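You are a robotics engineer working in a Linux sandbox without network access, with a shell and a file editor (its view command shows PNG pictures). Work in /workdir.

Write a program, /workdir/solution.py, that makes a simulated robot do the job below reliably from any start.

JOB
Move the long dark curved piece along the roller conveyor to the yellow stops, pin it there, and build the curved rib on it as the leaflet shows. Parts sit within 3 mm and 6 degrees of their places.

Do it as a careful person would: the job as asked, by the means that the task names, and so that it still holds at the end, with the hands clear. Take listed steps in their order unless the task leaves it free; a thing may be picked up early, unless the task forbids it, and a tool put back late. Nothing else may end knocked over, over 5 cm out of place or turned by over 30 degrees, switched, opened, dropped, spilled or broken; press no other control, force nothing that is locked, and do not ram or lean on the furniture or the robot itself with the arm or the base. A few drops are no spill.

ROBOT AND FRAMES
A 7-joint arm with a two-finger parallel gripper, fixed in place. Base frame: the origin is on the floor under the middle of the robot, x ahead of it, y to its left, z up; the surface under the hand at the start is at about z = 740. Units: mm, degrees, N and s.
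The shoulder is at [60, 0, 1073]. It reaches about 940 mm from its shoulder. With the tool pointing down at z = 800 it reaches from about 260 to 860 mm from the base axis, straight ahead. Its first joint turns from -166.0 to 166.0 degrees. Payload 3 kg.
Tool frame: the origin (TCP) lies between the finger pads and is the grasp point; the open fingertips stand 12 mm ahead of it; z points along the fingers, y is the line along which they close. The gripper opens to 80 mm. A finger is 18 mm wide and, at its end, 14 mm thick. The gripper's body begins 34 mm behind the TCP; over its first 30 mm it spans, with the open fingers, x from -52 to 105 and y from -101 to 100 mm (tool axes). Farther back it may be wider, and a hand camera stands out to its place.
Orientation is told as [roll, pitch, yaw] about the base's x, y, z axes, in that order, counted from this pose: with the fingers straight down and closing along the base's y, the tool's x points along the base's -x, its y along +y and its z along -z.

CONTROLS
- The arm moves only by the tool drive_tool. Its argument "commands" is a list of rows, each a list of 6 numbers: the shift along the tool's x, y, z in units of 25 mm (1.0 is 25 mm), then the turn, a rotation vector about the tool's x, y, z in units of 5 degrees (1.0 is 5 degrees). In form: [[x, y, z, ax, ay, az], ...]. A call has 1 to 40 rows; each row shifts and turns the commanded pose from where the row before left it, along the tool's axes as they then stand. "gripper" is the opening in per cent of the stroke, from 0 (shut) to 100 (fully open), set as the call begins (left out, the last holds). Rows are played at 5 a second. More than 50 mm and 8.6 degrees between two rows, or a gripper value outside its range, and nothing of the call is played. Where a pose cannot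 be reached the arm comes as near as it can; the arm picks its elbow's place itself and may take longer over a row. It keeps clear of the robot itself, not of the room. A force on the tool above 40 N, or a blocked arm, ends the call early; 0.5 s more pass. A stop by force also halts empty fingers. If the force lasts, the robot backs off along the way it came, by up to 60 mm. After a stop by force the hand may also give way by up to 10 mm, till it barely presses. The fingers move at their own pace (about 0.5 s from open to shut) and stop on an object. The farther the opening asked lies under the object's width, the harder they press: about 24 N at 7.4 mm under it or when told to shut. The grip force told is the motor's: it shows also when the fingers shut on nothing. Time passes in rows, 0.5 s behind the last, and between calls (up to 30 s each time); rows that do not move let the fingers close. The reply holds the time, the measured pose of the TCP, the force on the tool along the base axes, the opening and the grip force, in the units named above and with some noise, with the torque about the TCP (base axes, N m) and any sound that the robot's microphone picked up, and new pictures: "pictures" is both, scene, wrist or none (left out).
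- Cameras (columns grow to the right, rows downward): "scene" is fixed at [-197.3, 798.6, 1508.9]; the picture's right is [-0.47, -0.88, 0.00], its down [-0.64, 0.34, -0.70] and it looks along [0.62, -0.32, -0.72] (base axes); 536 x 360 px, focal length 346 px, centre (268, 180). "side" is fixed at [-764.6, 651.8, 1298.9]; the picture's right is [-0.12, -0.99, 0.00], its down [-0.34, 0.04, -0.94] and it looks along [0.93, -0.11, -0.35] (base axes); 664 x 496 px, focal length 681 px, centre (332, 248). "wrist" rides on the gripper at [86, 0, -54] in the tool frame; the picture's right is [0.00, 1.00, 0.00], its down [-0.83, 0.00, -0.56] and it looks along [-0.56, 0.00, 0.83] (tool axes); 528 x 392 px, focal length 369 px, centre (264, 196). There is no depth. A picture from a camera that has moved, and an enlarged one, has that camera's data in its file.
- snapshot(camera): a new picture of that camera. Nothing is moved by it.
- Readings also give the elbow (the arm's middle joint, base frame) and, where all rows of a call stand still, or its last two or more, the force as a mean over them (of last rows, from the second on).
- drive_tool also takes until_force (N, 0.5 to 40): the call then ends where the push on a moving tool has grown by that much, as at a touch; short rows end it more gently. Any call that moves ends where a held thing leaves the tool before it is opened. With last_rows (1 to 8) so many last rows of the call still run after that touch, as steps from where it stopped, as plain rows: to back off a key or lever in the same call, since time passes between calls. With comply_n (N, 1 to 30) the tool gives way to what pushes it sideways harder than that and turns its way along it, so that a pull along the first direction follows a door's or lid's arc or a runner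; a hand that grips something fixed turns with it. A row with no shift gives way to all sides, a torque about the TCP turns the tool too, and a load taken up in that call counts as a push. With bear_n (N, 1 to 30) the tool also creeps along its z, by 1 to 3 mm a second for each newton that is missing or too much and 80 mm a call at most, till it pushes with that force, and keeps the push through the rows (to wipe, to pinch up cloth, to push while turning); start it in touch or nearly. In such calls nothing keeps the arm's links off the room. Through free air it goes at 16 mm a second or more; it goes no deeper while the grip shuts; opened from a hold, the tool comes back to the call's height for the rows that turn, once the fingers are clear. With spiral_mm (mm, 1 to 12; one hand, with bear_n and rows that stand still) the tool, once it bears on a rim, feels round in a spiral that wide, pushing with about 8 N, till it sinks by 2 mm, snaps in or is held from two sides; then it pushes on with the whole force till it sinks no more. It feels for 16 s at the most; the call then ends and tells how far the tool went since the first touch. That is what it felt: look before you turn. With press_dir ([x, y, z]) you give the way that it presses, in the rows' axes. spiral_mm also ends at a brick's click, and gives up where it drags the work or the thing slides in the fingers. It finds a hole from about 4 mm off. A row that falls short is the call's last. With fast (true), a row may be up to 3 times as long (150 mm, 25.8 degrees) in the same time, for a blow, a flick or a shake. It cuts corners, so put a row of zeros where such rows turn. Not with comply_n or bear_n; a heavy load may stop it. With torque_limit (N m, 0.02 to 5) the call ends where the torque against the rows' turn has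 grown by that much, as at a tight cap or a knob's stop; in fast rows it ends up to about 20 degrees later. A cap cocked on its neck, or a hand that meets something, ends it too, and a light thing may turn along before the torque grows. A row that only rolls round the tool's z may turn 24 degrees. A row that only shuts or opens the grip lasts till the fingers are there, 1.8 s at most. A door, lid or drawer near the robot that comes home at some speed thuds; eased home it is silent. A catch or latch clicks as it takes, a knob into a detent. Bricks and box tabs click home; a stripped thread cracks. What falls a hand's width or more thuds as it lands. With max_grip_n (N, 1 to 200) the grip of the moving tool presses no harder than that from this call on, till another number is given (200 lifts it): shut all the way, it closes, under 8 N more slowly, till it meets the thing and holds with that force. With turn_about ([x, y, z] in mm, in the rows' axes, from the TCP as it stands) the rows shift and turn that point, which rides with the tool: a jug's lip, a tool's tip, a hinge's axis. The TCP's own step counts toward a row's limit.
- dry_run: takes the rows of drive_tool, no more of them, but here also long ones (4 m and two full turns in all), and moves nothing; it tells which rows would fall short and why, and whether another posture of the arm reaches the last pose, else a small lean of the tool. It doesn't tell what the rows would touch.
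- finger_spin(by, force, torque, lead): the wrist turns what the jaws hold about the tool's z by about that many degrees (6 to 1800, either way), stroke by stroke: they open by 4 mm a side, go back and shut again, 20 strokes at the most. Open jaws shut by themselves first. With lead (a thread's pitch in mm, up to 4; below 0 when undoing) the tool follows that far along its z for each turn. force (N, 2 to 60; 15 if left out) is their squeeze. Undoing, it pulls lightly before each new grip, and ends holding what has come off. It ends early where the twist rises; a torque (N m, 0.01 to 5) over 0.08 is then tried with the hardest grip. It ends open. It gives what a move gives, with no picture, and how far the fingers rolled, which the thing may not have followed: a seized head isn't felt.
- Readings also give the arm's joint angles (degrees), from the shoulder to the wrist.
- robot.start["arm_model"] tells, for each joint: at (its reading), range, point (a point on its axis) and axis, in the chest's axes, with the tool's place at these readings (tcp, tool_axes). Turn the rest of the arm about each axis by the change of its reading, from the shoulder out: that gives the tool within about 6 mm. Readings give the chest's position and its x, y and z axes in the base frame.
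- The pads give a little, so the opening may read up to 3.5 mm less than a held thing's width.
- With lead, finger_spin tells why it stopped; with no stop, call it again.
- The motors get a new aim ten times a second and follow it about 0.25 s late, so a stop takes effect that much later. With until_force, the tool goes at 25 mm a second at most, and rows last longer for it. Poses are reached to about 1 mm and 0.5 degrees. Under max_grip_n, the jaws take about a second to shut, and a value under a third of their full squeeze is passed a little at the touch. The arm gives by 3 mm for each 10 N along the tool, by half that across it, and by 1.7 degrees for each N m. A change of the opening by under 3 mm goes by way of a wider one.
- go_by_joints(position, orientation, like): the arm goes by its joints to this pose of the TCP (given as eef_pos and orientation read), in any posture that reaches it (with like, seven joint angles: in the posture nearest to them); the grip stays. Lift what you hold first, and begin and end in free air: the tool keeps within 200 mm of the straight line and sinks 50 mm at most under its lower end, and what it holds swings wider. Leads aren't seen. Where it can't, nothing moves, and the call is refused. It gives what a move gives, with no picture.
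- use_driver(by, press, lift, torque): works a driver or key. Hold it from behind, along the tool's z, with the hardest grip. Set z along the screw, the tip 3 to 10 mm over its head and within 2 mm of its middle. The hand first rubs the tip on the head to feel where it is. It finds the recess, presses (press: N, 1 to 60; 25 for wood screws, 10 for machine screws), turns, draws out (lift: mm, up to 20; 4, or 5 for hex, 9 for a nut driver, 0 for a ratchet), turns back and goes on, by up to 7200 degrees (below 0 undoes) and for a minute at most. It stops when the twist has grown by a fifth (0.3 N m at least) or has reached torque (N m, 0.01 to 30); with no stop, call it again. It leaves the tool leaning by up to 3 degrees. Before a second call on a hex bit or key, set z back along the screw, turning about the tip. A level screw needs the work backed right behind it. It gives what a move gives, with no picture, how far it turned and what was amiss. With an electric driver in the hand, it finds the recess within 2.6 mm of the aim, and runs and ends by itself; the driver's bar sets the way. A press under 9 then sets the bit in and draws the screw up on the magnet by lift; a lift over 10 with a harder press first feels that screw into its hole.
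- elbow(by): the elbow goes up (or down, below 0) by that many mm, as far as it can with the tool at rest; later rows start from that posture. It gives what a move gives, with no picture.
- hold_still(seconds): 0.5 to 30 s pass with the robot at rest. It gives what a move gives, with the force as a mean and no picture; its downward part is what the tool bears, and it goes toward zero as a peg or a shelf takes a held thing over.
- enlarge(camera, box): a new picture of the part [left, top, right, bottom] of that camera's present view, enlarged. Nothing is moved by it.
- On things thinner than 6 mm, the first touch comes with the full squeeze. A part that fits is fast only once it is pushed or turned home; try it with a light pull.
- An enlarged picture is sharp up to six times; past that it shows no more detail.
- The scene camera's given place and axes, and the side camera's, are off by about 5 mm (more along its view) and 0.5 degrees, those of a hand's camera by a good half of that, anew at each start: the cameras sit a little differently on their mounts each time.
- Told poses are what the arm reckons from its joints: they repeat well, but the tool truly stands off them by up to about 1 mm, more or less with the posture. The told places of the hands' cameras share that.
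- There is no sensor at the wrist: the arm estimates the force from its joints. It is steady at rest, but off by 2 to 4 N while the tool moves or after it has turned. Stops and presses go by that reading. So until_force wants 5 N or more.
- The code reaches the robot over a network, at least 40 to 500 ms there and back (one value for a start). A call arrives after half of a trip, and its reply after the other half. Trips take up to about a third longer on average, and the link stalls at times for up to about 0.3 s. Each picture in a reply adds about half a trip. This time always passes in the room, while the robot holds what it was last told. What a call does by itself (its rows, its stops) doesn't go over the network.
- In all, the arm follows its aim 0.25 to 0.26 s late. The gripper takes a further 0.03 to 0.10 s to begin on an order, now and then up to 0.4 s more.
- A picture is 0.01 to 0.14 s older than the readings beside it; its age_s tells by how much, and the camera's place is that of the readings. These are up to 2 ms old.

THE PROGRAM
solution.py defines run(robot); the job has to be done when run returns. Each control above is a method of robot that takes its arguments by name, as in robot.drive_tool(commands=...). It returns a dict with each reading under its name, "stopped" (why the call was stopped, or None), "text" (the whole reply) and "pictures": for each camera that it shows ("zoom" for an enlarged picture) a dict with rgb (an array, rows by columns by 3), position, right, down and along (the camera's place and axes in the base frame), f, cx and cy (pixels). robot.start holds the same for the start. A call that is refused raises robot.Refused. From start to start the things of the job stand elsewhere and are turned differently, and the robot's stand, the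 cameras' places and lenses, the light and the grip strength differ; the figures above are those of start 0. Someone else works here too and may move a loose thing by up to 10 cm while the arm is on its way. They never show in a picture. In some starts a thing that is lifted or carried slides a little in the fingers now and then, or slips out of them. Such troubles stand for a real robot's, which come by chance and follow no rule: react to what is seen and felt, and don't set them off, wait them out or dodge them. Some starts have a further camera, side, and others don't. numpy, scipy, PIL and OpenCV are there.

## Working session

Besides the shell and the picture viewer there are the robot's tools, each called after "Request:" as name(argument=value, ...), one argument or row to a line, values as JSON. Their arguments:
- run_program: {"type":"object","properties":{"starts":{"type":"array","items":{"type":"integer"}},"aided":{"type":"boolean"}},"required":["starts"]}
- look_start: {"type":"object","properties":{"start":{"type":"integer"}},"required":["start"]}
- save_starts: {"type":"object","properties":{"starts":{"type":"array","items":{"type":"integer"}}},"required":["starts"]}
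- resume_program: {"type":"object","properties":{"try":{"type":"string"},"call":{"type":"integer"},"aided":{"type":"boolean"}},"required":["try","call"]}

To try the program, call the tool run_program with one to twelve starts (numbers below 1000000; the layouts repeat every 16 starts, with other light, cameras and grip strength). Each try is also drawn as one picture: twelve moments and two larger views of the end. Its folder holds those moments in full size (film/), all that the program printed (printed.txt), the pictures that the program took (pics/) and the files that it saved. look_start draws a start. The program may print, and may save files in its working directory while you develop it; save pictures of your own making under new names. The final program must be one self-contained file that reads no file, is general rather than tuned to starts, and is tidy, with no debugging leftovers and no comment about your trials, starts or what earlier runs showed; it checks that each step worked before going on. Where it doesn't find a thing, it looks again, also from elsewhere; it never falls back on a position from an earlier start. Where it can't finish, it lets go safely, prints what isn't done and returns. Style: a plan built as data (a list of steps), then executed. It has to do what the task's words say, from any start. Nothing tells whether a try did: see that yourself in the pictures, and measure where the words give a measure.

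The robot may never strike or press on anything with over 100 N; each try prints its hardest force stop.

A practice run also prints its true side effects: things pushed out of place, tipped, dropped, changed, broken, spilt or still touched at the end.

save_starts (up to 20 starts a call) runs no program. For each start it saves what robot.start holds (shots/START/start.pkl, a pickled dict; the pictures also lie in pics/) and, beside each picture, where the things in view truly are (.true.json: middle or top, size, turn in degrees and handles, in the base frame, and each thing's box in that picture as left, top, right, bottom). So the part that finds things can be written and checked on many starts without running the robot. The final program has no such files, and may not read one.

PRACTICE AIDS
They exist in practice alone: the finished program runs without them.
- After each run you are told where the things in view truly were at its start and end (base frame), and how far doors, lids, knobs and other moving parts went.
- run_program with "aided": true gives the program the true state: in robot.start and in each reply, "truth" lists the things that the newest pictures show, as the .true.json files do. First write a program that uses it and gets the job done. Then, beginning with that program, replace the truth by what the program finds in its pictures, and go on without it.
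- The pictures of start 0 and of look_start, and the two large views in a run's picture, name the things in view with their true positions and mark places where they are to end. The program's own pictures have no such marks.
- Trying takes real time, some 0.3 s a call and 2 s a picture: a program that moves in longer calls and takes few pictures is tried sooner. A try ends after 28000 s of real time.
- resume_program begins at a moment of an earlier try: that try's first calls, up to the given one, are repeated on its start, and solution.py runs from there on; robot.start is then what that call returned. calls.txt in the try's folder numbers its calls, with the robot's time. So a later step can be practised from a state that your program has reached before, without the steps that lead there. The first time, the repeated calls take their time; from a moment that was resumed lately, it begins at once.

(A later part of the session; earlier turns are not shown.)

```bash
cd /workdir/dev; ls; cat p1_geometry.py; cat p2_drawing.py
```

```text
cal0.npy
devlib.py
e1.py
e2.py
e3.py
lib0.py
m1.py
m2.py
m3.py
m4.py
m5.py
m6.py
m7.py
mont.py
ortho.py
p1_geometry.py
p2_drawing.py
p3_vision.py
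"""Builds the curved rib: slides the long piece to the stops, pins it, then fits webs, strip, lugs and eye.

Units are mm, degrees and N. A pose is a 4 x 4 matrix in the base frame unless its name says otherwise.
"""
import functools
import itertools
from dataclasses import dataclass

import cv2
import numpy as np
from scipy import ndimage
from scipy.spatial.transform import Rotation


# ---------------------------------------------------------------- poses

def turn(x=0.0, y=0.0, z=0.0):
    """The pose that turns by a rotation vector."""
    pose = np.eye(4)
    pose[:3, :3] = cv2.Rodrigues(np.radians(np.array([x, y, z], float)))[0]
    return pose


def shift(x=0.0, y=0.0, z=0.0):
    pose = np.eye(4)
    pose[:3, 3] = x, y, z
    return pose


def twist(six):
    return shift(*six[:3]) @ turn(*six[3:])


def untwist(pose):
    return np.r_[pose[:3, 3], Rotation.from_matrix(pose[:3, :3]).as_rotvec(degrees=True)]


def inverse(pose):
    result = np.eye(4)
    result[:3, :3] = pose[:3, :3].T
    result[:3, 3] = -pose[:3, :3].T @ pose[:3, 3]
    return result


def apply(pose, points):
    return np.asarray(points, float) @ pose[:3, :3].T + pose[:3, 3]


def unit(vectors):
    return vectors / np.maximum(np.linalg.norm(vectors, axis=-1, keepdims=True), 1e-9)


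def heading(vector):
    return np.degrees(np.arctan2(vector[1], vector[0]))


def angle_between(a, b):
    return np.degrees(np.arccos(np.clip(unit(a) @ unit(b), -1, 1)))


def apart(a, b):
    """Distance and angle between two poses."""
    six = untwist(inverse(a) @ b)
    return np.linalg.norm(six[:3]), np.linalg.norm(six[3:])


# ---------------------------------------------------------------- shapes

def rectangle(width, height, at=np.eye(4)):
    corners = np.array([[-1, -1, 0], [1, -1, 0], [1, 1, 0], [-1, 1, 0]]) * [width / 2, height / 2, 0]
    return apply(at, corners)[:, :2]


def arc(radius, start, end, x=0.0, y=0.0, count=25):
    angles = np.radians(np.linspace(start, end, count))
    return np.c_[x + radius * np.cos(angles), y + radius * np.sin(angles)]


def circle(radius, x=0.0, y=0.0):
    return arc(radius, 0, 360, x, y, 37)[:-1]


class Box:
    """A block that is only in the way; a shape is a list of boxes and prisms."""
    edges = np.zeros((0, 13))
    frame = np.eye(4)

    def __init__(self, x0, x1, y0, y1, z0, z1):
        self.low, self.high = np.array([x0, y0, z0], float), np.array([x1, y1, z1], float)

    def crossing(self, eye, points):
        """The rays from the points to the eye, and the shares of them at which they enter and leave the block."""
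        rays = eye - points
        rays[np.abs(rays) < 1e-6] = 1e-6
        first, second = (self.low + 0.1 - points) / rays, (self.high - 0.1 - points) / rays
        enter = np.maximum(np.minimum(first, second).max(1), 0.7 / np.linalg.norm(rays, axis=1))
        return rays, enter, np.minimum(np.maximum(first, second).min(1), 1)

    def hides(self, eye, points):
        _, enter, leave = self.crossing(eye, points)
        return leave > enter

    def gap(self, points):
        """How far the points are from the block; below zero inside it."""
        out = np.maximum(self.low - points, points - self.high)
        return np.linalg.norm(np.maximum(out, 0), axis=1) + np.minimum(out.max(1), 0)

    def skin(self, spacing):
        axes = [np.linspace(a, b, int((b - a) / spacing) + 2) for a, b in zip(self.low, self.high)]
        points = np.array(list(itertools.product(*axes)))
        return points[self.gap(points) > -1e-6]


class Prism(Box):
    """An outline with holes, drawn out along the z of `frame`.

    `edges` names the edges that are sharp enough to be looked for: top rim, bottom rim, sides.
    """
    CELL = 0.25

    def __init__(self, outline, z0, z1, holes=(), edges="tbs", spacing=1.5, frame=np.eye(4)):
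        self.loops = [np.asarray(outline, float)] + [hole[::-1] for hole in holes]
        self.frame = frame
        self.low, self.high = np.r_[self.loops[0].min(0) - 1, z0], np.r_[self.loops[0].max(0) + 1, z1]
        self.mask = np.zeros(np.ceil((self.high - self.low) / self.CELL).astype(int)[1::-1], np.uint8)
        for index, loop in enumerate(self.loops):
            cells = np.round(((loop - self.low[:2]) / self.CELL - 0.5) * 16).astype(np.int32)
            cv2.fillPoly(self.mask, [cells], int(index == 0), shift=4)
        self.mask = cv2.erode(self.mask, np.ones((3, 3), np.uint8))
        self.edges = self.edge_rows(edges, spacing)

    def edge_rows(self, edges, spacing):
        """Rows of point, tangent, the normals of both faces, and 1 where the faces meet smoothly."""
        rows = [np.zeros((0, 13))]
        heights = np.arange(self.low[2] + 1.2, self.high[2] - 1.1, spacing)
        for loop in self.loops:
            steps = np.roll(loop, -1, 0) - loop
            normals = unit(np.c_[steps[:, 1], -steps[:, 0], np.zeros(len(loop))])
            for start, step, normal, before in zip(loop, steps, normals, np.roll(normals, 1, 0)):
                count = max(1, int(np.linalg.norm(step) / spacing))
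                along = start + np.outer((np.arange(count) + 0.5) / count, step)
                for letter, z, face in (("t", self.high[2], 1), ("b", self.low[2], -1)):
                    if letter in edges:
                        rest = np.r_[z, unit(step), 0, normal, 0, 0, face, 0]
                        rows.append(np.c_[along, np.tile(rest, (count, 1))])
                if "s" in edges:
                    rest = np.r_[0, 0, 1, normal, before, normal @ before > 0.8]
                    rows.append(np.c_[np.tile(start, (len(heights), 1)), heights, np.tile(rest, (len(heights), 1))])
        rows = np.vstack(rows)
        directions = rows[:, 3:12].reshape(-1, 3) @ self.frame[:3, :3].T
        return np.c_[apply(self.frame, rows[:, :3]), directions.reshape(-1, 9), rows[:, 12]]

    def hides(self, eye, points):
        rays, enter, leave = self.crossing(eye, points)
        through = np.flatnonzero(leave > enter)
        shares = enter[through, None] + (leave - enter)[through, None] * np.linspace(0, 1, 16)
        spots = points[through, None, :2] + shares[..., None] * rays[through, None, :2]
        cells = np.clip(((spots - self.low[:2]) / self.CELL).astype(int), 0, np.array(self.mask.shape[::-1]) - 1)
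        hidden = np.zeros(len(points), bool)
        hidden[through] = self.mask[cells[..., 1], cells[..., 0]].any(1)
        return hidden

    def field(self):
        """The signed distance from the outline, in cells of twice the size and with a border of 80 cells."""
        solid = np.pad(self.mask[::2, ::2], 80)
        return 2 * self.CELL * (ndimage.distance_transform_edt(solid == 0) - ndimage.distance_transform_edt(solid) - 1)

    def gap(self, points):
        cells = ((points[:, :2] - self.low[:2]) / (2 * self.CELL) + 80).astype(int)
        cells = np.clip(cells, 0, np.array(self.field.shape[::-1]) - 1)
        flat = self.field[cells[:, 1], cells[:, 0]]
        steep = np.maximum(self.low[2] - points[:, 2], points[:, 2] - self.high[2])
        return np.where((flat > 0) & (steep > 0), np.hypot(flat, steep), np.maximum(flat, steep))

    def skin(self, spacing):
        ring = self.loops[0]
        ring = np.vstack([np.linspace(a, b, int(np.linalg.norm(b - a) / spacing) + 1, endpoint=False)
                          for a, b in zip(ring, np.roll(ring, -1, 0))])
        levels = np.linspace(self.low[2], self.high[2], int((self.high[2] - self.low[2]) / spacing) + 2)
        return apply(self.frame, [[x, y, z] for x, y in ring for z in levels])


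class Lines(Box):
    """Edges alone, seen from the +x side."""

    def __init__(self, segments):
        super().__init__(0, 0, 0, 0, 0, 0)
        self.edges = np.array([np.r_[point, unit(np.subtract(b, a)), 1, 0, 0, 1, 0, 0, 0]
                               for a, b in segments for point in np.linspace(a, b, 12)])


def skin(shape, spacing=5.0):
    """Points all over a shape."""
    return np.vstack([solid.skin(spacing) for solid in shape])


def clearance(points, things):
    """The least distance from the points to any of the (shape, pose) pairs."""
    least = np.inf
    for shape, pose in things:
        for solid in shape:
            local = apply(inverse(pose @ solid.frame), points)
            near = Box.gap(solid, local) < min(max(least, 0.1), 40)
            if near.any():
                least = min(least, solid.gap(local[near]).min())
    return least


# ---------------------------------------------------------------- the hand

DOWN = turn(y=180)
CAMERA_IN_TOOL = shift(86.1, 0, -54.2) @ turn(y=-34.23) @ turn(z=90)
SHOULDER = np.array([60.0, 0.0, 1073.0])
FINGER = [Prism([[0, -7], [8, -8], [12, -22], [12, -36], [25, -36], [25, -22], [14, -9], [14, 11.5], [0, 11.5]],
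                -9, 9, edges="", frame=turn(z=90) @ turn(x=90))]
HAND_BODY = [Box(-20, 20, -102, 102, -110, -34), Box(-55, -32, -14, 14, -88, -44), Box(74, 110, -15, 15, -90, -49),
             Box(30, 74, -6, 6, -110, -72), Box(-48, 48, -48, 48, -170, -110)]
FINGER_SKIN, BODY_SKIN = skin(FINGER, 3.0), skin(HAND_BODY, 7.0)


def finger_poses(width):
    return [turn(z=angle) @ shift(y=width / 2) for angle in (0, 180)]


def hand_points(width):
    return np.vstack([BODY_SKIN] + [apply(pose, FINGER_SKIN) for pose in finger_poses(width)])


def pad_lines(width):
    """The edges of the dark pads as the hand's camera sees them."""
    segments = [((7.16, 2, 9.09), (7.16, 7, 9.09)), ((10.36, 8.12, -5), (10.36, 8.08, 7)),
                ((7, 6.73, -8.59), (2, 6.75, -8.59))]
    return [Lines([[(x, side * (y + width / 2), z) for x, y, z in ends] for ends in segments for side in (-1, 1)])]


# ---------------------------------------------------------------- the station and its parts
# The station's frame lies on the fit-up plate, midway between its pin holes; x runs with the conveyor.
# A part's frame has z upward as the part is fitted, from the face that it then rests on.

RADIUS = 450.0
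THICK = 8.0
TABLE = -48.0
WEB_ARCS, LUG_ARCS, PIN_ARCS = (-96, -32, 32, 96), (-64, 0, 64), (-156, 156)


def on_arc(length, z=0.0):
    """The pose on the rib's middle line, so far along it from its centre."""
    return shift(y=-RADIUS) @ turn(z=-np.degrees(length / RADIUS)) @ shift(y=RADIUS, z=z)


def band(half_length, holes):
    half = np.degrees(half_length / RADIUS)
    outline = np.vstack([arc(RADIUS + 17, 90 - half, 90 + half, y=-RADIUS, count=61),
                         arc(RADIUS - 17, 90 + half, 90 - half, y=-RADIUS, count=61)])
    slots = [rectangle(6.5, 18.5, on_arc(length)) for length in WEB_ARCS]
    return [Prism(outline, 0, THICK, slots + holes, spacing=1.8)]


def upright_plate(top, hole):
    """A plate with a tab under it, from its outline above the shoulders."""
    tab = [[-17, 0], [-9, 0], [-9, -6.5], [9, -6.5], [9, 0], [17, 0]]
    return [Prism(np.vstack([tab, top]), -3, 3, [hole], frame=turn(x=90))]


LONG_SHAPE = band(175, [circle(5.2, *on_arc(length)[:2, 3]) for length in PIN_ARCS])
STRIP_SHAPE = band(116, [rectangle(18.5, 6.5, on_arc(length)) for length in LUG_ARCS])
WEB_SHAPE = upright_plate([[17, 40], [9, 40], [9, 46.5], [-9, 46.5], [-9, 40], [-17, 40]], circle(7, 0, 20))
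LUG_SHAPE = upright_plate(arc(17, 0, 180, y=16), circle(5.5, 0, 16))
EYE_SHAPE = upright_plate(arc(17, 0, 180, y=34), circle(10, 0, 34))
PIN_SHAPE = [Prism(circle(9.45), 0, 27.3), Prism(circle(4.9), -14, 0, edges="s"), Prism(circle(2.5), -20, -14, edges="")]

STOPS = [(-130.0, 32.3), (130.0, 32.3), (176.9, -9.5)]
LONG_SEAT = shift(y=-on_arc(PIN_ARCS[0])[1, 3])
FIT_UP_PLATE = [Prism(rectangle(390, 130.4, shift(y=10.7)), -8, 0, [circle(5.15, x) for x in (-152.9, 152.9)], "t", 6.0)
                ] + [Prism(circle(5.7, x, y), 0, 7.7) for x, y in STOPS]
FURNITURE = [Box(-800, 475, -279, 440, -80, TABLE),
             Box(-639, 237, -59, 80, TABLE, -4), Box(-635, -195, -55, 76, -24, 0), Box(-639, 237, -75, 97, TABLE, -44),
             Box(-287, -103, -181, -138, TABLE, -37.5), Box(-299, -91, -181, -138, TABLE, -45),
             Box(-59, 69, -181, -138, TABLE, -37.5), Box(-71, 81, -181, -138, TABLE, -45),
             Box(134, 211, -171, -142, TABLE, -14), Box(122, 223, -173, -142, TABLE, -45),
             Box(-533, -517, -190, -120, TABLE, -36), Box(-413, -397, -190, -120, TABLE, -36)]
LEAFLET = [Box(-400, 200, 165, 440, TABLE, 280)]


def in_rack(x):
    return shift(x, -159.5, -37.3) @ turn(z=90)


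LANDMARKS = [("yellow", (x, y, 5.0)) for x, y in STOPS] + [
    ("yellow", (4.7, -159.5, -11.0)), ("red", (-41.3, -159.5, -20.0)), ("red", (50.7, -159.5, -20.0))]


@dataclass
class Rest:
    """A way for a part to rest on a level surface: its pose there and its outline as seen from above."""
    pose: np.ndarray
    outline: tuple
    turns: float = 360.0


def resting(shape, pose, turns=360.0):
    edges = np.vstack([solid.edges for solid in shape])
    rises = (edges[:, 6:12].reshape(-1, 2, 3) @ pose[2, :3]).T
    flat = np.abs(edges[:, 3:6] @ pose[2, :3]) < 0.5
    rim = np.where(edges[:, 12] > 0, (rises[0] > 0) ^ (rises[1] > 0), (rises.max(0) > 0.05) & (rises.min(0) < 0.5))
    edges = edges[flat & rim]
    return Rest(pose, (apply(pose, edges[:, :3]), edges[:, 3:6] @ pose[:3, :3].T), turns)


@dataclass
class Grip:
    """A way to hold a part: the tool's pose in the part's frame, the width held and how much it is disliked."""
    tool: np.ndarray
    width: float
    cost: float


def grips(places, spins, leans, width):
    """All grips at these (pose, cost) places, turned about the upright and leaning about the closing line."""
    return [Grip(place @ turn(z=spin) @ turn(y=lean) @ DOWN, width, cost + abs(lean) / 10)
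            for (place, cost), spin, lean in itertools.product(places, spins, leans)]


@dataclass(eq=False)
class Kind:
    name: str
    shape: list
    colour: str
    surface: np.ndarray
    tab: float
    grips: list
    alike: list
    rests: list
    racks: tuple = ()


def faces(points):
    return np.array([[x, y, z] for x, z in points for y in (-3, 3)], float)


def lying_plate(shape, middle, turns=360.0):
    return [resting(shape, shift(z=3) @ turn(x=-90) @ shift(z=-middle), turns)]


LEANS = (0, -6, 6, -12, 12, -18, 18, -24, 24)
HALF_TURNS = [turn(z=0), turn(z=180)]
BAND_FACE = np.array([apply(on_arc(length), [0, y, z]) for length in range(-110, 111, 10)
                      for y in (-13, 13) for z in (0, THICK)])
LONG = Kind("long curved piece", LONG_SHAPE, "", BAND_FACE, 0.0, [], [np.eye(4)], [resting(LONG_SHAPE, np.eye(4))])
PIN = Kind("locating pin", PIN_SHAPE, "blue",
           np.array([[x, y, z] for x, y in circle(9.3)[::3] for z in (5, 13, 21)] + [[x, y, 27.3] for x, y in circle(5)[::6]]),
           20.0, grips([(shift(z=17), 0)], range(0, 360, 15), (0, -10, 10, -20, 20, -32, 32, -40, 40, -46, 46), 19.0),
           [turn(z=angle) for angle in range(0, 360, 15)],
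           [resting(PIN_SHAPE, shift(z=20), 10.0), resting(PIN_SHAPE, shift(z=9.45) @ turn(y=90) @ shift(z=-12))])
WEB = Kind("web plate", WEB_SHAPE, "", faces(itertools.product((-12, 12), (5, 15, 25, 35))), 7.5,
           grips([(shift(z=35), 0)], (0, 180), LEANS, 6.0), HALF_TURNS, lying_plate(WEB_SHAPE, 20, 180.0),
           [in_rack(x) for x in (-126.3, -172.3, -218.3, -264.3)])
STRIP = Kind("short curved strip", STRIP_SHAPE, "", BAND_FACE, 7.5,
             grips([(on_arc(length, z), abs(length) / 5 + (z - 8) / 3) for length in (0, -10, 10, -20, 20)
                    for z in (8, 11, 13.3)], (0, 180), LEANS, 34.0),
             [np.eye(4)], [resting(STRIP_SHAPE, np.eye(4))])
LUG = Kind("fixing lug", LUG_SHAPE, "red", faces(itertools.product((-11, -8, 8, 11), (4, 12, 22))), 7.5,
           grips([(shift(z=14), 0)], (90, 270), LEANS, 34.0), HALF_TURNS, lying_plate(LUG_SHAPE, 14),
           [in_rack(x) for x in (-41.3, 50.7)])
EYE = Kind("lifting eye", EYE_SHAPE, "yellow", faces(itertools.product((-13, -5, 5, 13), (4, 12, 20))), 7.5,
           grips([(shift(z=28), 0)], (90, 270), LEANS, 34.0), HALF_TURNS, lying_plate(EYE_SHAPE, 18),
           [in_rack(4.7)])
```

```bash
cd /workdir/dev; cat p3_vision.py; cat devlib.py; cat lib0.py
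```

```text
# ---------------------------------------------------------------- pictures

class View:
    """A picture with its camera. `mount` is the correction of the told camera pose, in the camera's axes."""

    def __init__(self, picture, mount=np.eye(4), width=80.0):
        self.told = np.eye(4)
        self.told[:3] = np.array([picture[key] for key in ("right", "down", "along", "position")], float).T
        self.told[:3, :3] = Rotation.from_matrix(self.told[:3, :3]).as_matrix()
        self.pose = self.told @ mount
        self.f, self.centre = picture["f"], np.array([picture["cx"], picture["cy"]])
        self.rgb = cv2.GaussianBlur(np.asarray(picture["rgb"], np.float32), (0, 0), 0.7)
        self.size = np.array(self.rgb.shape[1::-1])
        self.tool = self.told @ inverse(CAMERA_IN_TOOL)
        self.fingers = [(FINGER, self.tool @ pose) for pose in finger_poses(width)]

    def project(self, points, pose=None):
        local = apply(inverse(self.pose if pose is None else pose), points)
        return self.centre + self.f * local[..., :2] / np.maximum(local[..., 2:], 1.0)

    def on_level(self, pixels, z):
        """Where the rays through these pixels meet a level plane."""
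        pixels = np.asarray(pixels, float)
        rays = np.concatenate([(pixels - self.centre) / self.f, np.ones(pixels.shape[:-1] + (1,))], -1)
        rays = rays @ self.pose[:3, :3].T
        return self.pose[:3, 3] + rays * (z - self.pose[2, 3]) / np.minimum(rays[..., 2:], -1e-3)

    def shows(self, pixels, margin=3):
        return ((pixels > margin) & (pixels < self.size - margin)).all(-1)

    def read(self, image, pixels):
        """The image's values at a two-dimensional array of pixels."""
        return cv2.remap(image, (pixels - 0.5).astype(np.float32), None, cv2.INTER_LINEAR,
                         borderMode=cv2.BORDER_REPLICATE)


def hidden_from(view, points, others):
    hidden = np.zeros(len(points), bool)
    for shape, pose in others:
        for solid in shape:
            back = inverse(pose @ solid.frame)
            hidden |= solid.hides(apply(back, view.pose[:3, 3]), apply(back, points))
    return hidden


def visible_edges(view, shape, pose, others=()):
    """Points and tangents, in the shape's frame, of the edges that the view should show."""
    edges = np.vstack([solid.edges for solid in shape])
    sight = apply(inverse(pose), view.pose[:3, 3]) - edges[:, :3]
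    first, second = (sight * edges[:, 6:9]).sum(1) > 0, (sight * edges[:, 9:12]).sum(1) > 0
    edges = edges[np.where(edges[:, 12] > 0, first ^ second, first | second)]
    edges = edges[view.shows(view.project(apply(pose, edges[:, :3])))]
    edges = edges[~hidden_from(view, apply(pose, edges[:, :3]), [(shape, pose)] + list(others))]
    return edges[:, :3], edges[:, 3:6]


def edge_normals(view, points, tangents):
    pixels = view.project(points)
    along = unit(view.project(points + 0.2 * tangents) - pixels)
    return pixels, along[..., ::-1] * [1, -1]


def match_edges(view, points, tangents, reach):
    """For each model point, the picture's edge across it within `reach` pixels: pixel, normal and weight."""
    pixels, normals = edge_normals(view, points, tangents)
    steps = np.arange(-np.ceil(reach) - 1.5, np.ceil(reach) + 1.6, 0.5)
    line = pixels[:, None] + steps[None, :, None] * normals[:, None]
    along = normals[:, None, ::-1] * [1, -1]
    profile = sum(view.read(view.rgb, line + k * along) for k in (-1.2, 0, 1.2)) / 3
    slope = np.linalg.norm(profile[:, 2:] - profile[:, :-2], axis=2)
    before, here, after = slope[:, :-2], slope[:, 1:-1], slope[:, 2:]
    steps = steps[2:-2]
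    contrast = 40 * here / (profile[:, 2:-2].mean(2) + 25)
    peaks = (here >= before) & (here > after) & (contrast > 1.2)
    merit = peaks * np.sqrt(np.minimum(contrast, 12)) * np.exp(-0.5 * (steps / (0.6 * reach)) ** 2)
    best = np.arange(len(points)), merit.argmax(1)
    bend = np.minimum(before[best] - 2 * here[best] + after[best], -1e-6)
    offset = steps[best[1]] + np.clip(0.25 * (before[best] - after[best]) / bend, -0.5, 0.5)
    return pixels + offset[:, None] * normals, normals, peaks[best] * np.minimum(contrast[best] / 5, 1)


def solve_edges(arrange, spread, reaches):
    """Finds the unknowns that lay the models' edges on the pictures' edges.

    arrange(unknowns) lists (view, camera pose, shape, pose, others); `spread` is how far each unknown may be
    from zero. Gives the unknowns, the share of edge points that found their edge, and the number of points.
    """
    spread = np.asarray(spread, float)
    free = np.flatnonzero(spread > 0)
    unknowns = np.zeros(len(spread))
    errors = weights = np.zeros(0)
    for reach in reaches:
        matches = []
        for view, camera, shape, pose, others in arrange(unknowns):
            view.pose = camera
            points, tangents = visible_edges(view, shape, pose, others)
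            if len(points):
                matches.append((points,) + match_edges(view, apply(pose, points), tangents @ pose[:3, :3].T, reach))
            else:
                matches.append((points, np.zeros((0, 2)), np.zeros((0, 2)), np.zeros(0)))
        weights = np.concatenate([match[3] for match in matches])
        if len(weights) < 10:
            return unknowns, 0.0, len(weights)

        def residuals(values):
            return np.concatenate([((view.project(apply(pose, points), camera) - found) * normals).sum(1)
                                   for (view, camera, _, pose, _), (points, found, normals, _)
                                   in zip(arrange(values), matches)])

        errors = residuals(unknowns)
        slopes = np.array([residuals(unknowns + 0.01 * np.eye(len(spread))[k]) - errors for k in free]).T / 0.01
        for scale in (0.6, 0.35, 0.2, 0.2):
            trust = weights / (1 + (errors / max(scale * reach, 0.4)) ** 2) ** 2 / max(1.0, reach / 2) ** 2
            step = np.linalg.solve((slopes.T * trust) @ slopes + np.diag(spread[free] ** -2),
                                   -(slopes.T * trust) @ errors - unknowns[free] / spread[free] ** 2)
            unknowns[free] += step
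            errors = errors + slopes @ step
    return unknowns, float(np.mean((weights > 0) & (np.abs(errors) < 0.9))), len(weights)


def fit_pose(shape, pose, views, spread, others=(), reach=3.0, about=None):
    """Lays a shape on its edges in the views, from a guess that is within `reach` mm.

    `spread` is how far the guess may be off along and about the axes of the pose `about` (else its own).
    Gives the pose and the share of its visible edges that were found.
    """
    about = pose if about is None else about
    rest = inverse(about) @ pose
    scale = np.mean([view.f / np.linalg.norm(view.pose[:3, 3] - pose[:3, 3]) for view in views])
    reaches = np.geomspace(max(reach * scale, 2.0), 1.6, 5)

    def arrange(six):
        return [(view, view.pose, shape, about @ twist(six) @ rest, list(others) + view.fingers) for view in views]

    six, support, count = solve_edges(arrange, spread, np.r_[reaches, 1.6])
    return about @ twist(six) @ rest, support * min(1.0, count / 30)


def colour_masks(rgb):
    """Where the colours are the yellow, the red and the blue of the painted parts."""
    red, green, blue = np.moveaxis(rgb + 6.0, -1, 0)
    return {"yellow": (red > 1.9 * blue) & (green > 1.55 * blue) & (red > 70),
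            "red": (red > 1.55 * green) & (red > 1.55 * blue) & (green < 1.35 * blue),
            "blue": (blue > 1.6 * red) & (green > 1.25 * red)}


def blob_centres(mask):
    count, _, stats, centres = cv2.connectedComponentsWithStats(mask.astype(np.uint8))
    return centres[1:][stats[1:, cv2.CC_STAT_AREA] >= 3] + 0.5


def station_in(view, table):
    """The station's pose from its yellow stops and painted parts, and how many of them are seen there."""
    masks = colour_masks(view.rgb)
    seen = [view.on_level(blob_centres(masks[colour]), table - TABLE + point[2])[:, :2] for colour, point in LANDMARKS]
    model = np.array([point[:2] for _, point in LANDMARKS])
    best, best_score = None, 0.0
    for i, j in itertools.combinations([k for k in range(len(seen)) if len(seen[k])], 2):
        span = model[j] - model[i]
        for a, b in itertools.product(seen[i], seen[j]):
            if abs(np.linalg.norm(b - a) - np.linalg.norm(span)) > 14:
                continue
            pose = (shift(*(a + b) / 2, table - TABLE) @ turn(z=heading(b - a) - heading(span))
                    @ shift(*-(model[i] + model[j]) / 2))
            places = apply(pose, np.c_[model, np.zeros(len(model))])[:, :2]
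            misses = [np.linalg.norm(blobs - place, axis=1).min() for blobs, place in zip(seen, places) if len(blobs)]
            score = sum(max(0.0, 1 - (miss / 20) ** 2) for miss in misses)
            if score > best_score:
                best, best_score = pose, score
    return best, best_score


def colour_share(view, kind, pose, others):
    """The share of the part's painted surface, as far as it is in sight, that has the kind's colour."""
    points = apply(pose, kind.surface)
    points = points[view.shows(view.project(points))]
    points = points[~hidden_from(view, points, [(kind.shape, pose)] + list(others) + view.fingers)]
    if len(points) < 4:
        return 0.0
    masks = colour_masks(view.read(view.rgb, view.project(points)[None]))
    return float(np.mean(masks[kind.colour] if kind.colour else ~np.any(list(masks.values()), axis=0)))


def outline_matches(view, kind, rest, level, count=4):
    """Likely poses of a part that rests on a level surface, by the match of its outline from above."""
    cell = 1.0
    points, tangents = rest.outline
    height = level + points[:, 2].mean()
    frame = view.on_level(view.size * [[0, 0], [1, 0], [0, 1], [1, 1]], height)[:, :2]
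    corner = np.maximum(frame.min(0), view.pose[:2, 3] - 450)
    far_corner = np.minimum(frame.max(0), view.pose[:2, 3] + 450)
    x, y = np.meshgrid(np.arange(corner[0], far_corner[0], cell), np.arange(corner[1], far_corner[1], cell))
    pixels = view.project(np.dstack([x, y, np.full(x.shape, height)]))
    flat = cv2.GaussianBlur(view.read(view.rgb, pixels), (0, 0), 0.8)
    slope = np.gradient(flat, axis=1) + 1j * np.gradient(flat, axis=0)
    doubled = (slope ** 2).sum(2) * (40 / (flat.mean(2) + 25)) ** 2 * view.shows(pixels)
    doubled = doubled / (np.abs(doubled) + 1.0)
    doubled = cv2.GaussianBlur(np.dstack([doubled.real, doubled.imag]).astype(np.float32), (0, 0), 0.8)
    radius = np.linalg.norm(points[:, :2], axis=1).max()
    size = int(radius / cell) + 2
    best, best_angle = np.full(x.shape, -1.0), np.zeros(x.shape)
    for angle in np.arange(0, rest.turns, min(10.0, np.degrees(3.0 / radius))):
        spin = turn(z=angle)
        cells = np.round(apply(spin, points)[:, :2] / cell).astype(int) + size
        across = -(apply(spin, tangents)[:, :2] @ [1, 1j]) ** 2
        score = 0.0
        for channel, values in enumerate((across.real, across.imag)):
            kernel = np.zeros((2 * size + 1, 2 * size + 1), np.float32)
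            np.add.at(kernel, (cells[:, 1], cells[:, 0]), values / len(points))
            score = score + cv2.filter2D(doubled[..., channel], -1, kernel, borderType=cv2.BORDER_CONSTANT)
        best_angle[score > best] = angle
        best = np.maximum(best, score)
    if kind.colour:
        best *= cv2.blur(colour_masks(flat)[kind.colour].astype(np.float32), (15, 15)) > 0.3
    rows, columns = np.nonzero((best == ndimage.maximum_filter(best, 15)) & (best > 0.22))
    order = np.argsort(-best[rows, columns])[:count]
    return [(best[r, c], shift(x[r, c], y[r, c], level) @ turn(z=best_angle[r, c]) @ rest.pose)
            for r, c in zip(rows[order], columns[order])]
import pickle,os
from PIL import Image, ImageDraw
_d=os.path.dirname(os.path.abspath(__file__))
for _f in ('p1_geometry.py','p2_drawing.py','p3_vision.py'):
    if os.path.exists(_d+'/'+_f): exec(open(_d+'/'+_f).read())
def load(f,mount=np.eye(4)): return View(pickle.load(open(f,'rb'))['pic'],mount)
def overlay(view,items,scale=2,gamma=.7):
    im=Image.fromarray((255*(view.rgb/255)**gamma).astype(np.uint8)).resize(tuple(int(x*scale) for x in view.size),Image.BICUBIC); dr=ImageDraw.Draw(im)
    for shape,pose,others in items:
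        p,t=visible_edges(view,shape,pose,others)
        for q in view.project(apply(pose,p))*scale: dr.rectangle([q[0]-1,q[1]-1,q[0],q[1]],fill=(255,0,255))
    return im
def sheet(ims,cols,out='/workdir/t.png'):
    w=max(i.width for i in ims); h=max(i.height for i in ims)
    W=Image.new('RGB',(w*cols,h*((len(ims)+cols-1)//cols)))
    for k,i in enumerate(ims): W.paste(i,((k%cols)*w,(k//cols)*h))
    W.save(out)
def bundle(build,x0,spread,reaches,verbose=True):
    """build(x)-> list of (view,camera,shape,pose,others); shapes may change with x (same topology)."""
    from scipy.optimize import least_squares
    x=np.array(x0,float); x0=x.copy(); spread=np.array(spread,float)
    for reach in reaches:
        M=[]
        for view,cam,shape,pose,others in build(x):
            view.pose=cam
            E=np.vstack([p.edges for p in shape]); p,t=visible_edges(view,shape,pose,others)
            from scipy.spatial import cKDTree
            if len(p)==0: M.append(None); continue
            idx=cKDTree(E[:,:6]).query(np.c_[p,t])[1]
            M.append((idx,len(E))+match_edges(view,apply(pose,p),t@pose[:3,:3].T,reach))
        def res(x):
            out=[]
            for (view,cam,shape,pose,_),m in zip(build(x),M):
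                if m is None: continue
                E=np.vstack([p.edges for p in shape])
                if len(E)!=m[1]: return None
                out.append(((view.project(apply(pose,E[m[0],:3]),cam)-m[2])*m[3]).sum(1))
            return np.concatenate(out)
        w=np.concatenate([m[4] for m in M if m]); e=res(x); J=[]
        for k in range(len(x)):
            for h in (1e-3,-1e-3):
                r=res(x+h*np.eye(len(x))[k])
                if r is not None: J.append((r-e)/h); break
        J=np.array(J).T
        for sc in (.6,.35,.2,.2):
            tr=w/(1+(e/max(sc*reach,.4))**2)**2
            H=(J.T*tr)@J+np.diag(spread**-2); st=np.linalg.solve(H,-(J.T*tr)@e-(x-x0)/spread**2); x+=st; e=e+J@st
    if verbose: print('n',len(e),'support',np.mean((w>0)&(abs(e)<.9)).round(3),'med',np.median(abs(e[w>0])).round(3))
    return x
import numpy as np, pickle
from scipy.spatial.transform import Rotation as Rot
R0=np.diag([-1.,1,-1])
def rpy2R(o): return Rot.from_euler('xyz',o,degrees=True).as_matrix()@R0
def R2rpy(R): return Rot.from_matrix(R@R0).as_euler('xyz',degrees=True)
def Rz(a): return Rot.from_euler('z',a,degrees=True).as_matrix()
def Ry(a): return Rot.from_euler('y',a,degrees=True).as_matrix()
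def Rx(a): return Rot.from_euler('x',a,degrees=True).as_matrix()
class Arm:
    def __init__(s,robot):
        s.r=robot; s.last=robot.start
        s.p=np.array(robot.start['eef_pos'],float); s.R=rpy2R(robot.start['orientation'])
        s.n=0
    def rows(s,p,R,step=30,ang=6):
        (s0,y0),(s1,y1)=split(s.R,s.p),split(R,p)
        n=int(max(1,np.ceil(np.linalg.norm(p-s.p)/step),np.ceil((np.linalg.norm(s1-s0)+abs(y1-y0))/8)))
        out=[]; Ri=s.R
        for i in range(1,n+1):
            Rn=Rot.from_rotvec(s0+(s1-s0)*i/n,degrees=True).as_matrix()@Rz(y0+(y1-y0)*i/n)@R0
            out.append(list(Ri.T@(p-s.p)/n/25)+list(Rot.from_matrix(Ri.T@Rn).as_rotvec(degrees=True)/5)); Ri=Rn
        return out
    def go(s,p,R=None,step=30,ang=6,hold=1,**k):
        p=np.array(p,float); R=s.R if R is None else R
        rows=s.rows(p,R,step,ang)+[[0]*6]*hold
        while rows:
            a=s.r.drive_tool(commands=[[float(x) for x in r] for r in rows[:40]],**k); rows=rows[40:]
            if a['stopped']: break
        s.last=a
        if a['stopped']: print('STOP',a['stopped'])
        s.p=np.array(a['eef_pos']); s.R=rpy2R(a['orientation'])
        if np.linalg.norm(s.p-p)>3: print(a['text'][:400])
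        if 0: print('go',np.round(p,1),np.round(R2rpy(R),1),'->',a['eef_pos'],a['orientation'],a['force'],a['width'],a['joint angles'])
        return a
    def save(s,pic,name):
        pickle.dump({'pic':pic,'eef':s.last['eef_pos'],'ori':s.last['orientation']},open(name+'.pkl','wb'))
    def snap(s,name):
        a=s.r.snapshot(camera='wrist'); s.save(a['pictures']['wrist'],name); return a
    def zoom(s,name,box,cam='wrist'):
        a=s.r.enlarge(camera=cam,box=box); s.save(a['pictures']['zoom'],name); return a

MP=np.array([86,0,-54.]); AL=np.array([-.5623,0,.827])
def reach(p,R):
    d=p-207*R[:,2]-np.array([60,0,1073.]); a=d@R[:,2]
    return np.hypot(a,np.sqrt(d@d-a*a)-88)

def split(R,p):
    z=-R[:,2]; ax=np.cross([0,0,1.],z); n=np.linalg.norm(ax)
    sw=ax/n*np.degrees(np.arctan2(n,z[2])) if n>1e-9 else np.zeros(3)
    M=Rot.from_rotvec(sw,degrees=True).as_matrix().T@R@R0
    mid=np.degrees(np.arctan2(p[1],p[0]-60))+45
    return sw,(np.degrees(np.arctan2(M[1,0],M[0,0]))-mid+180)%360-180+mid
```

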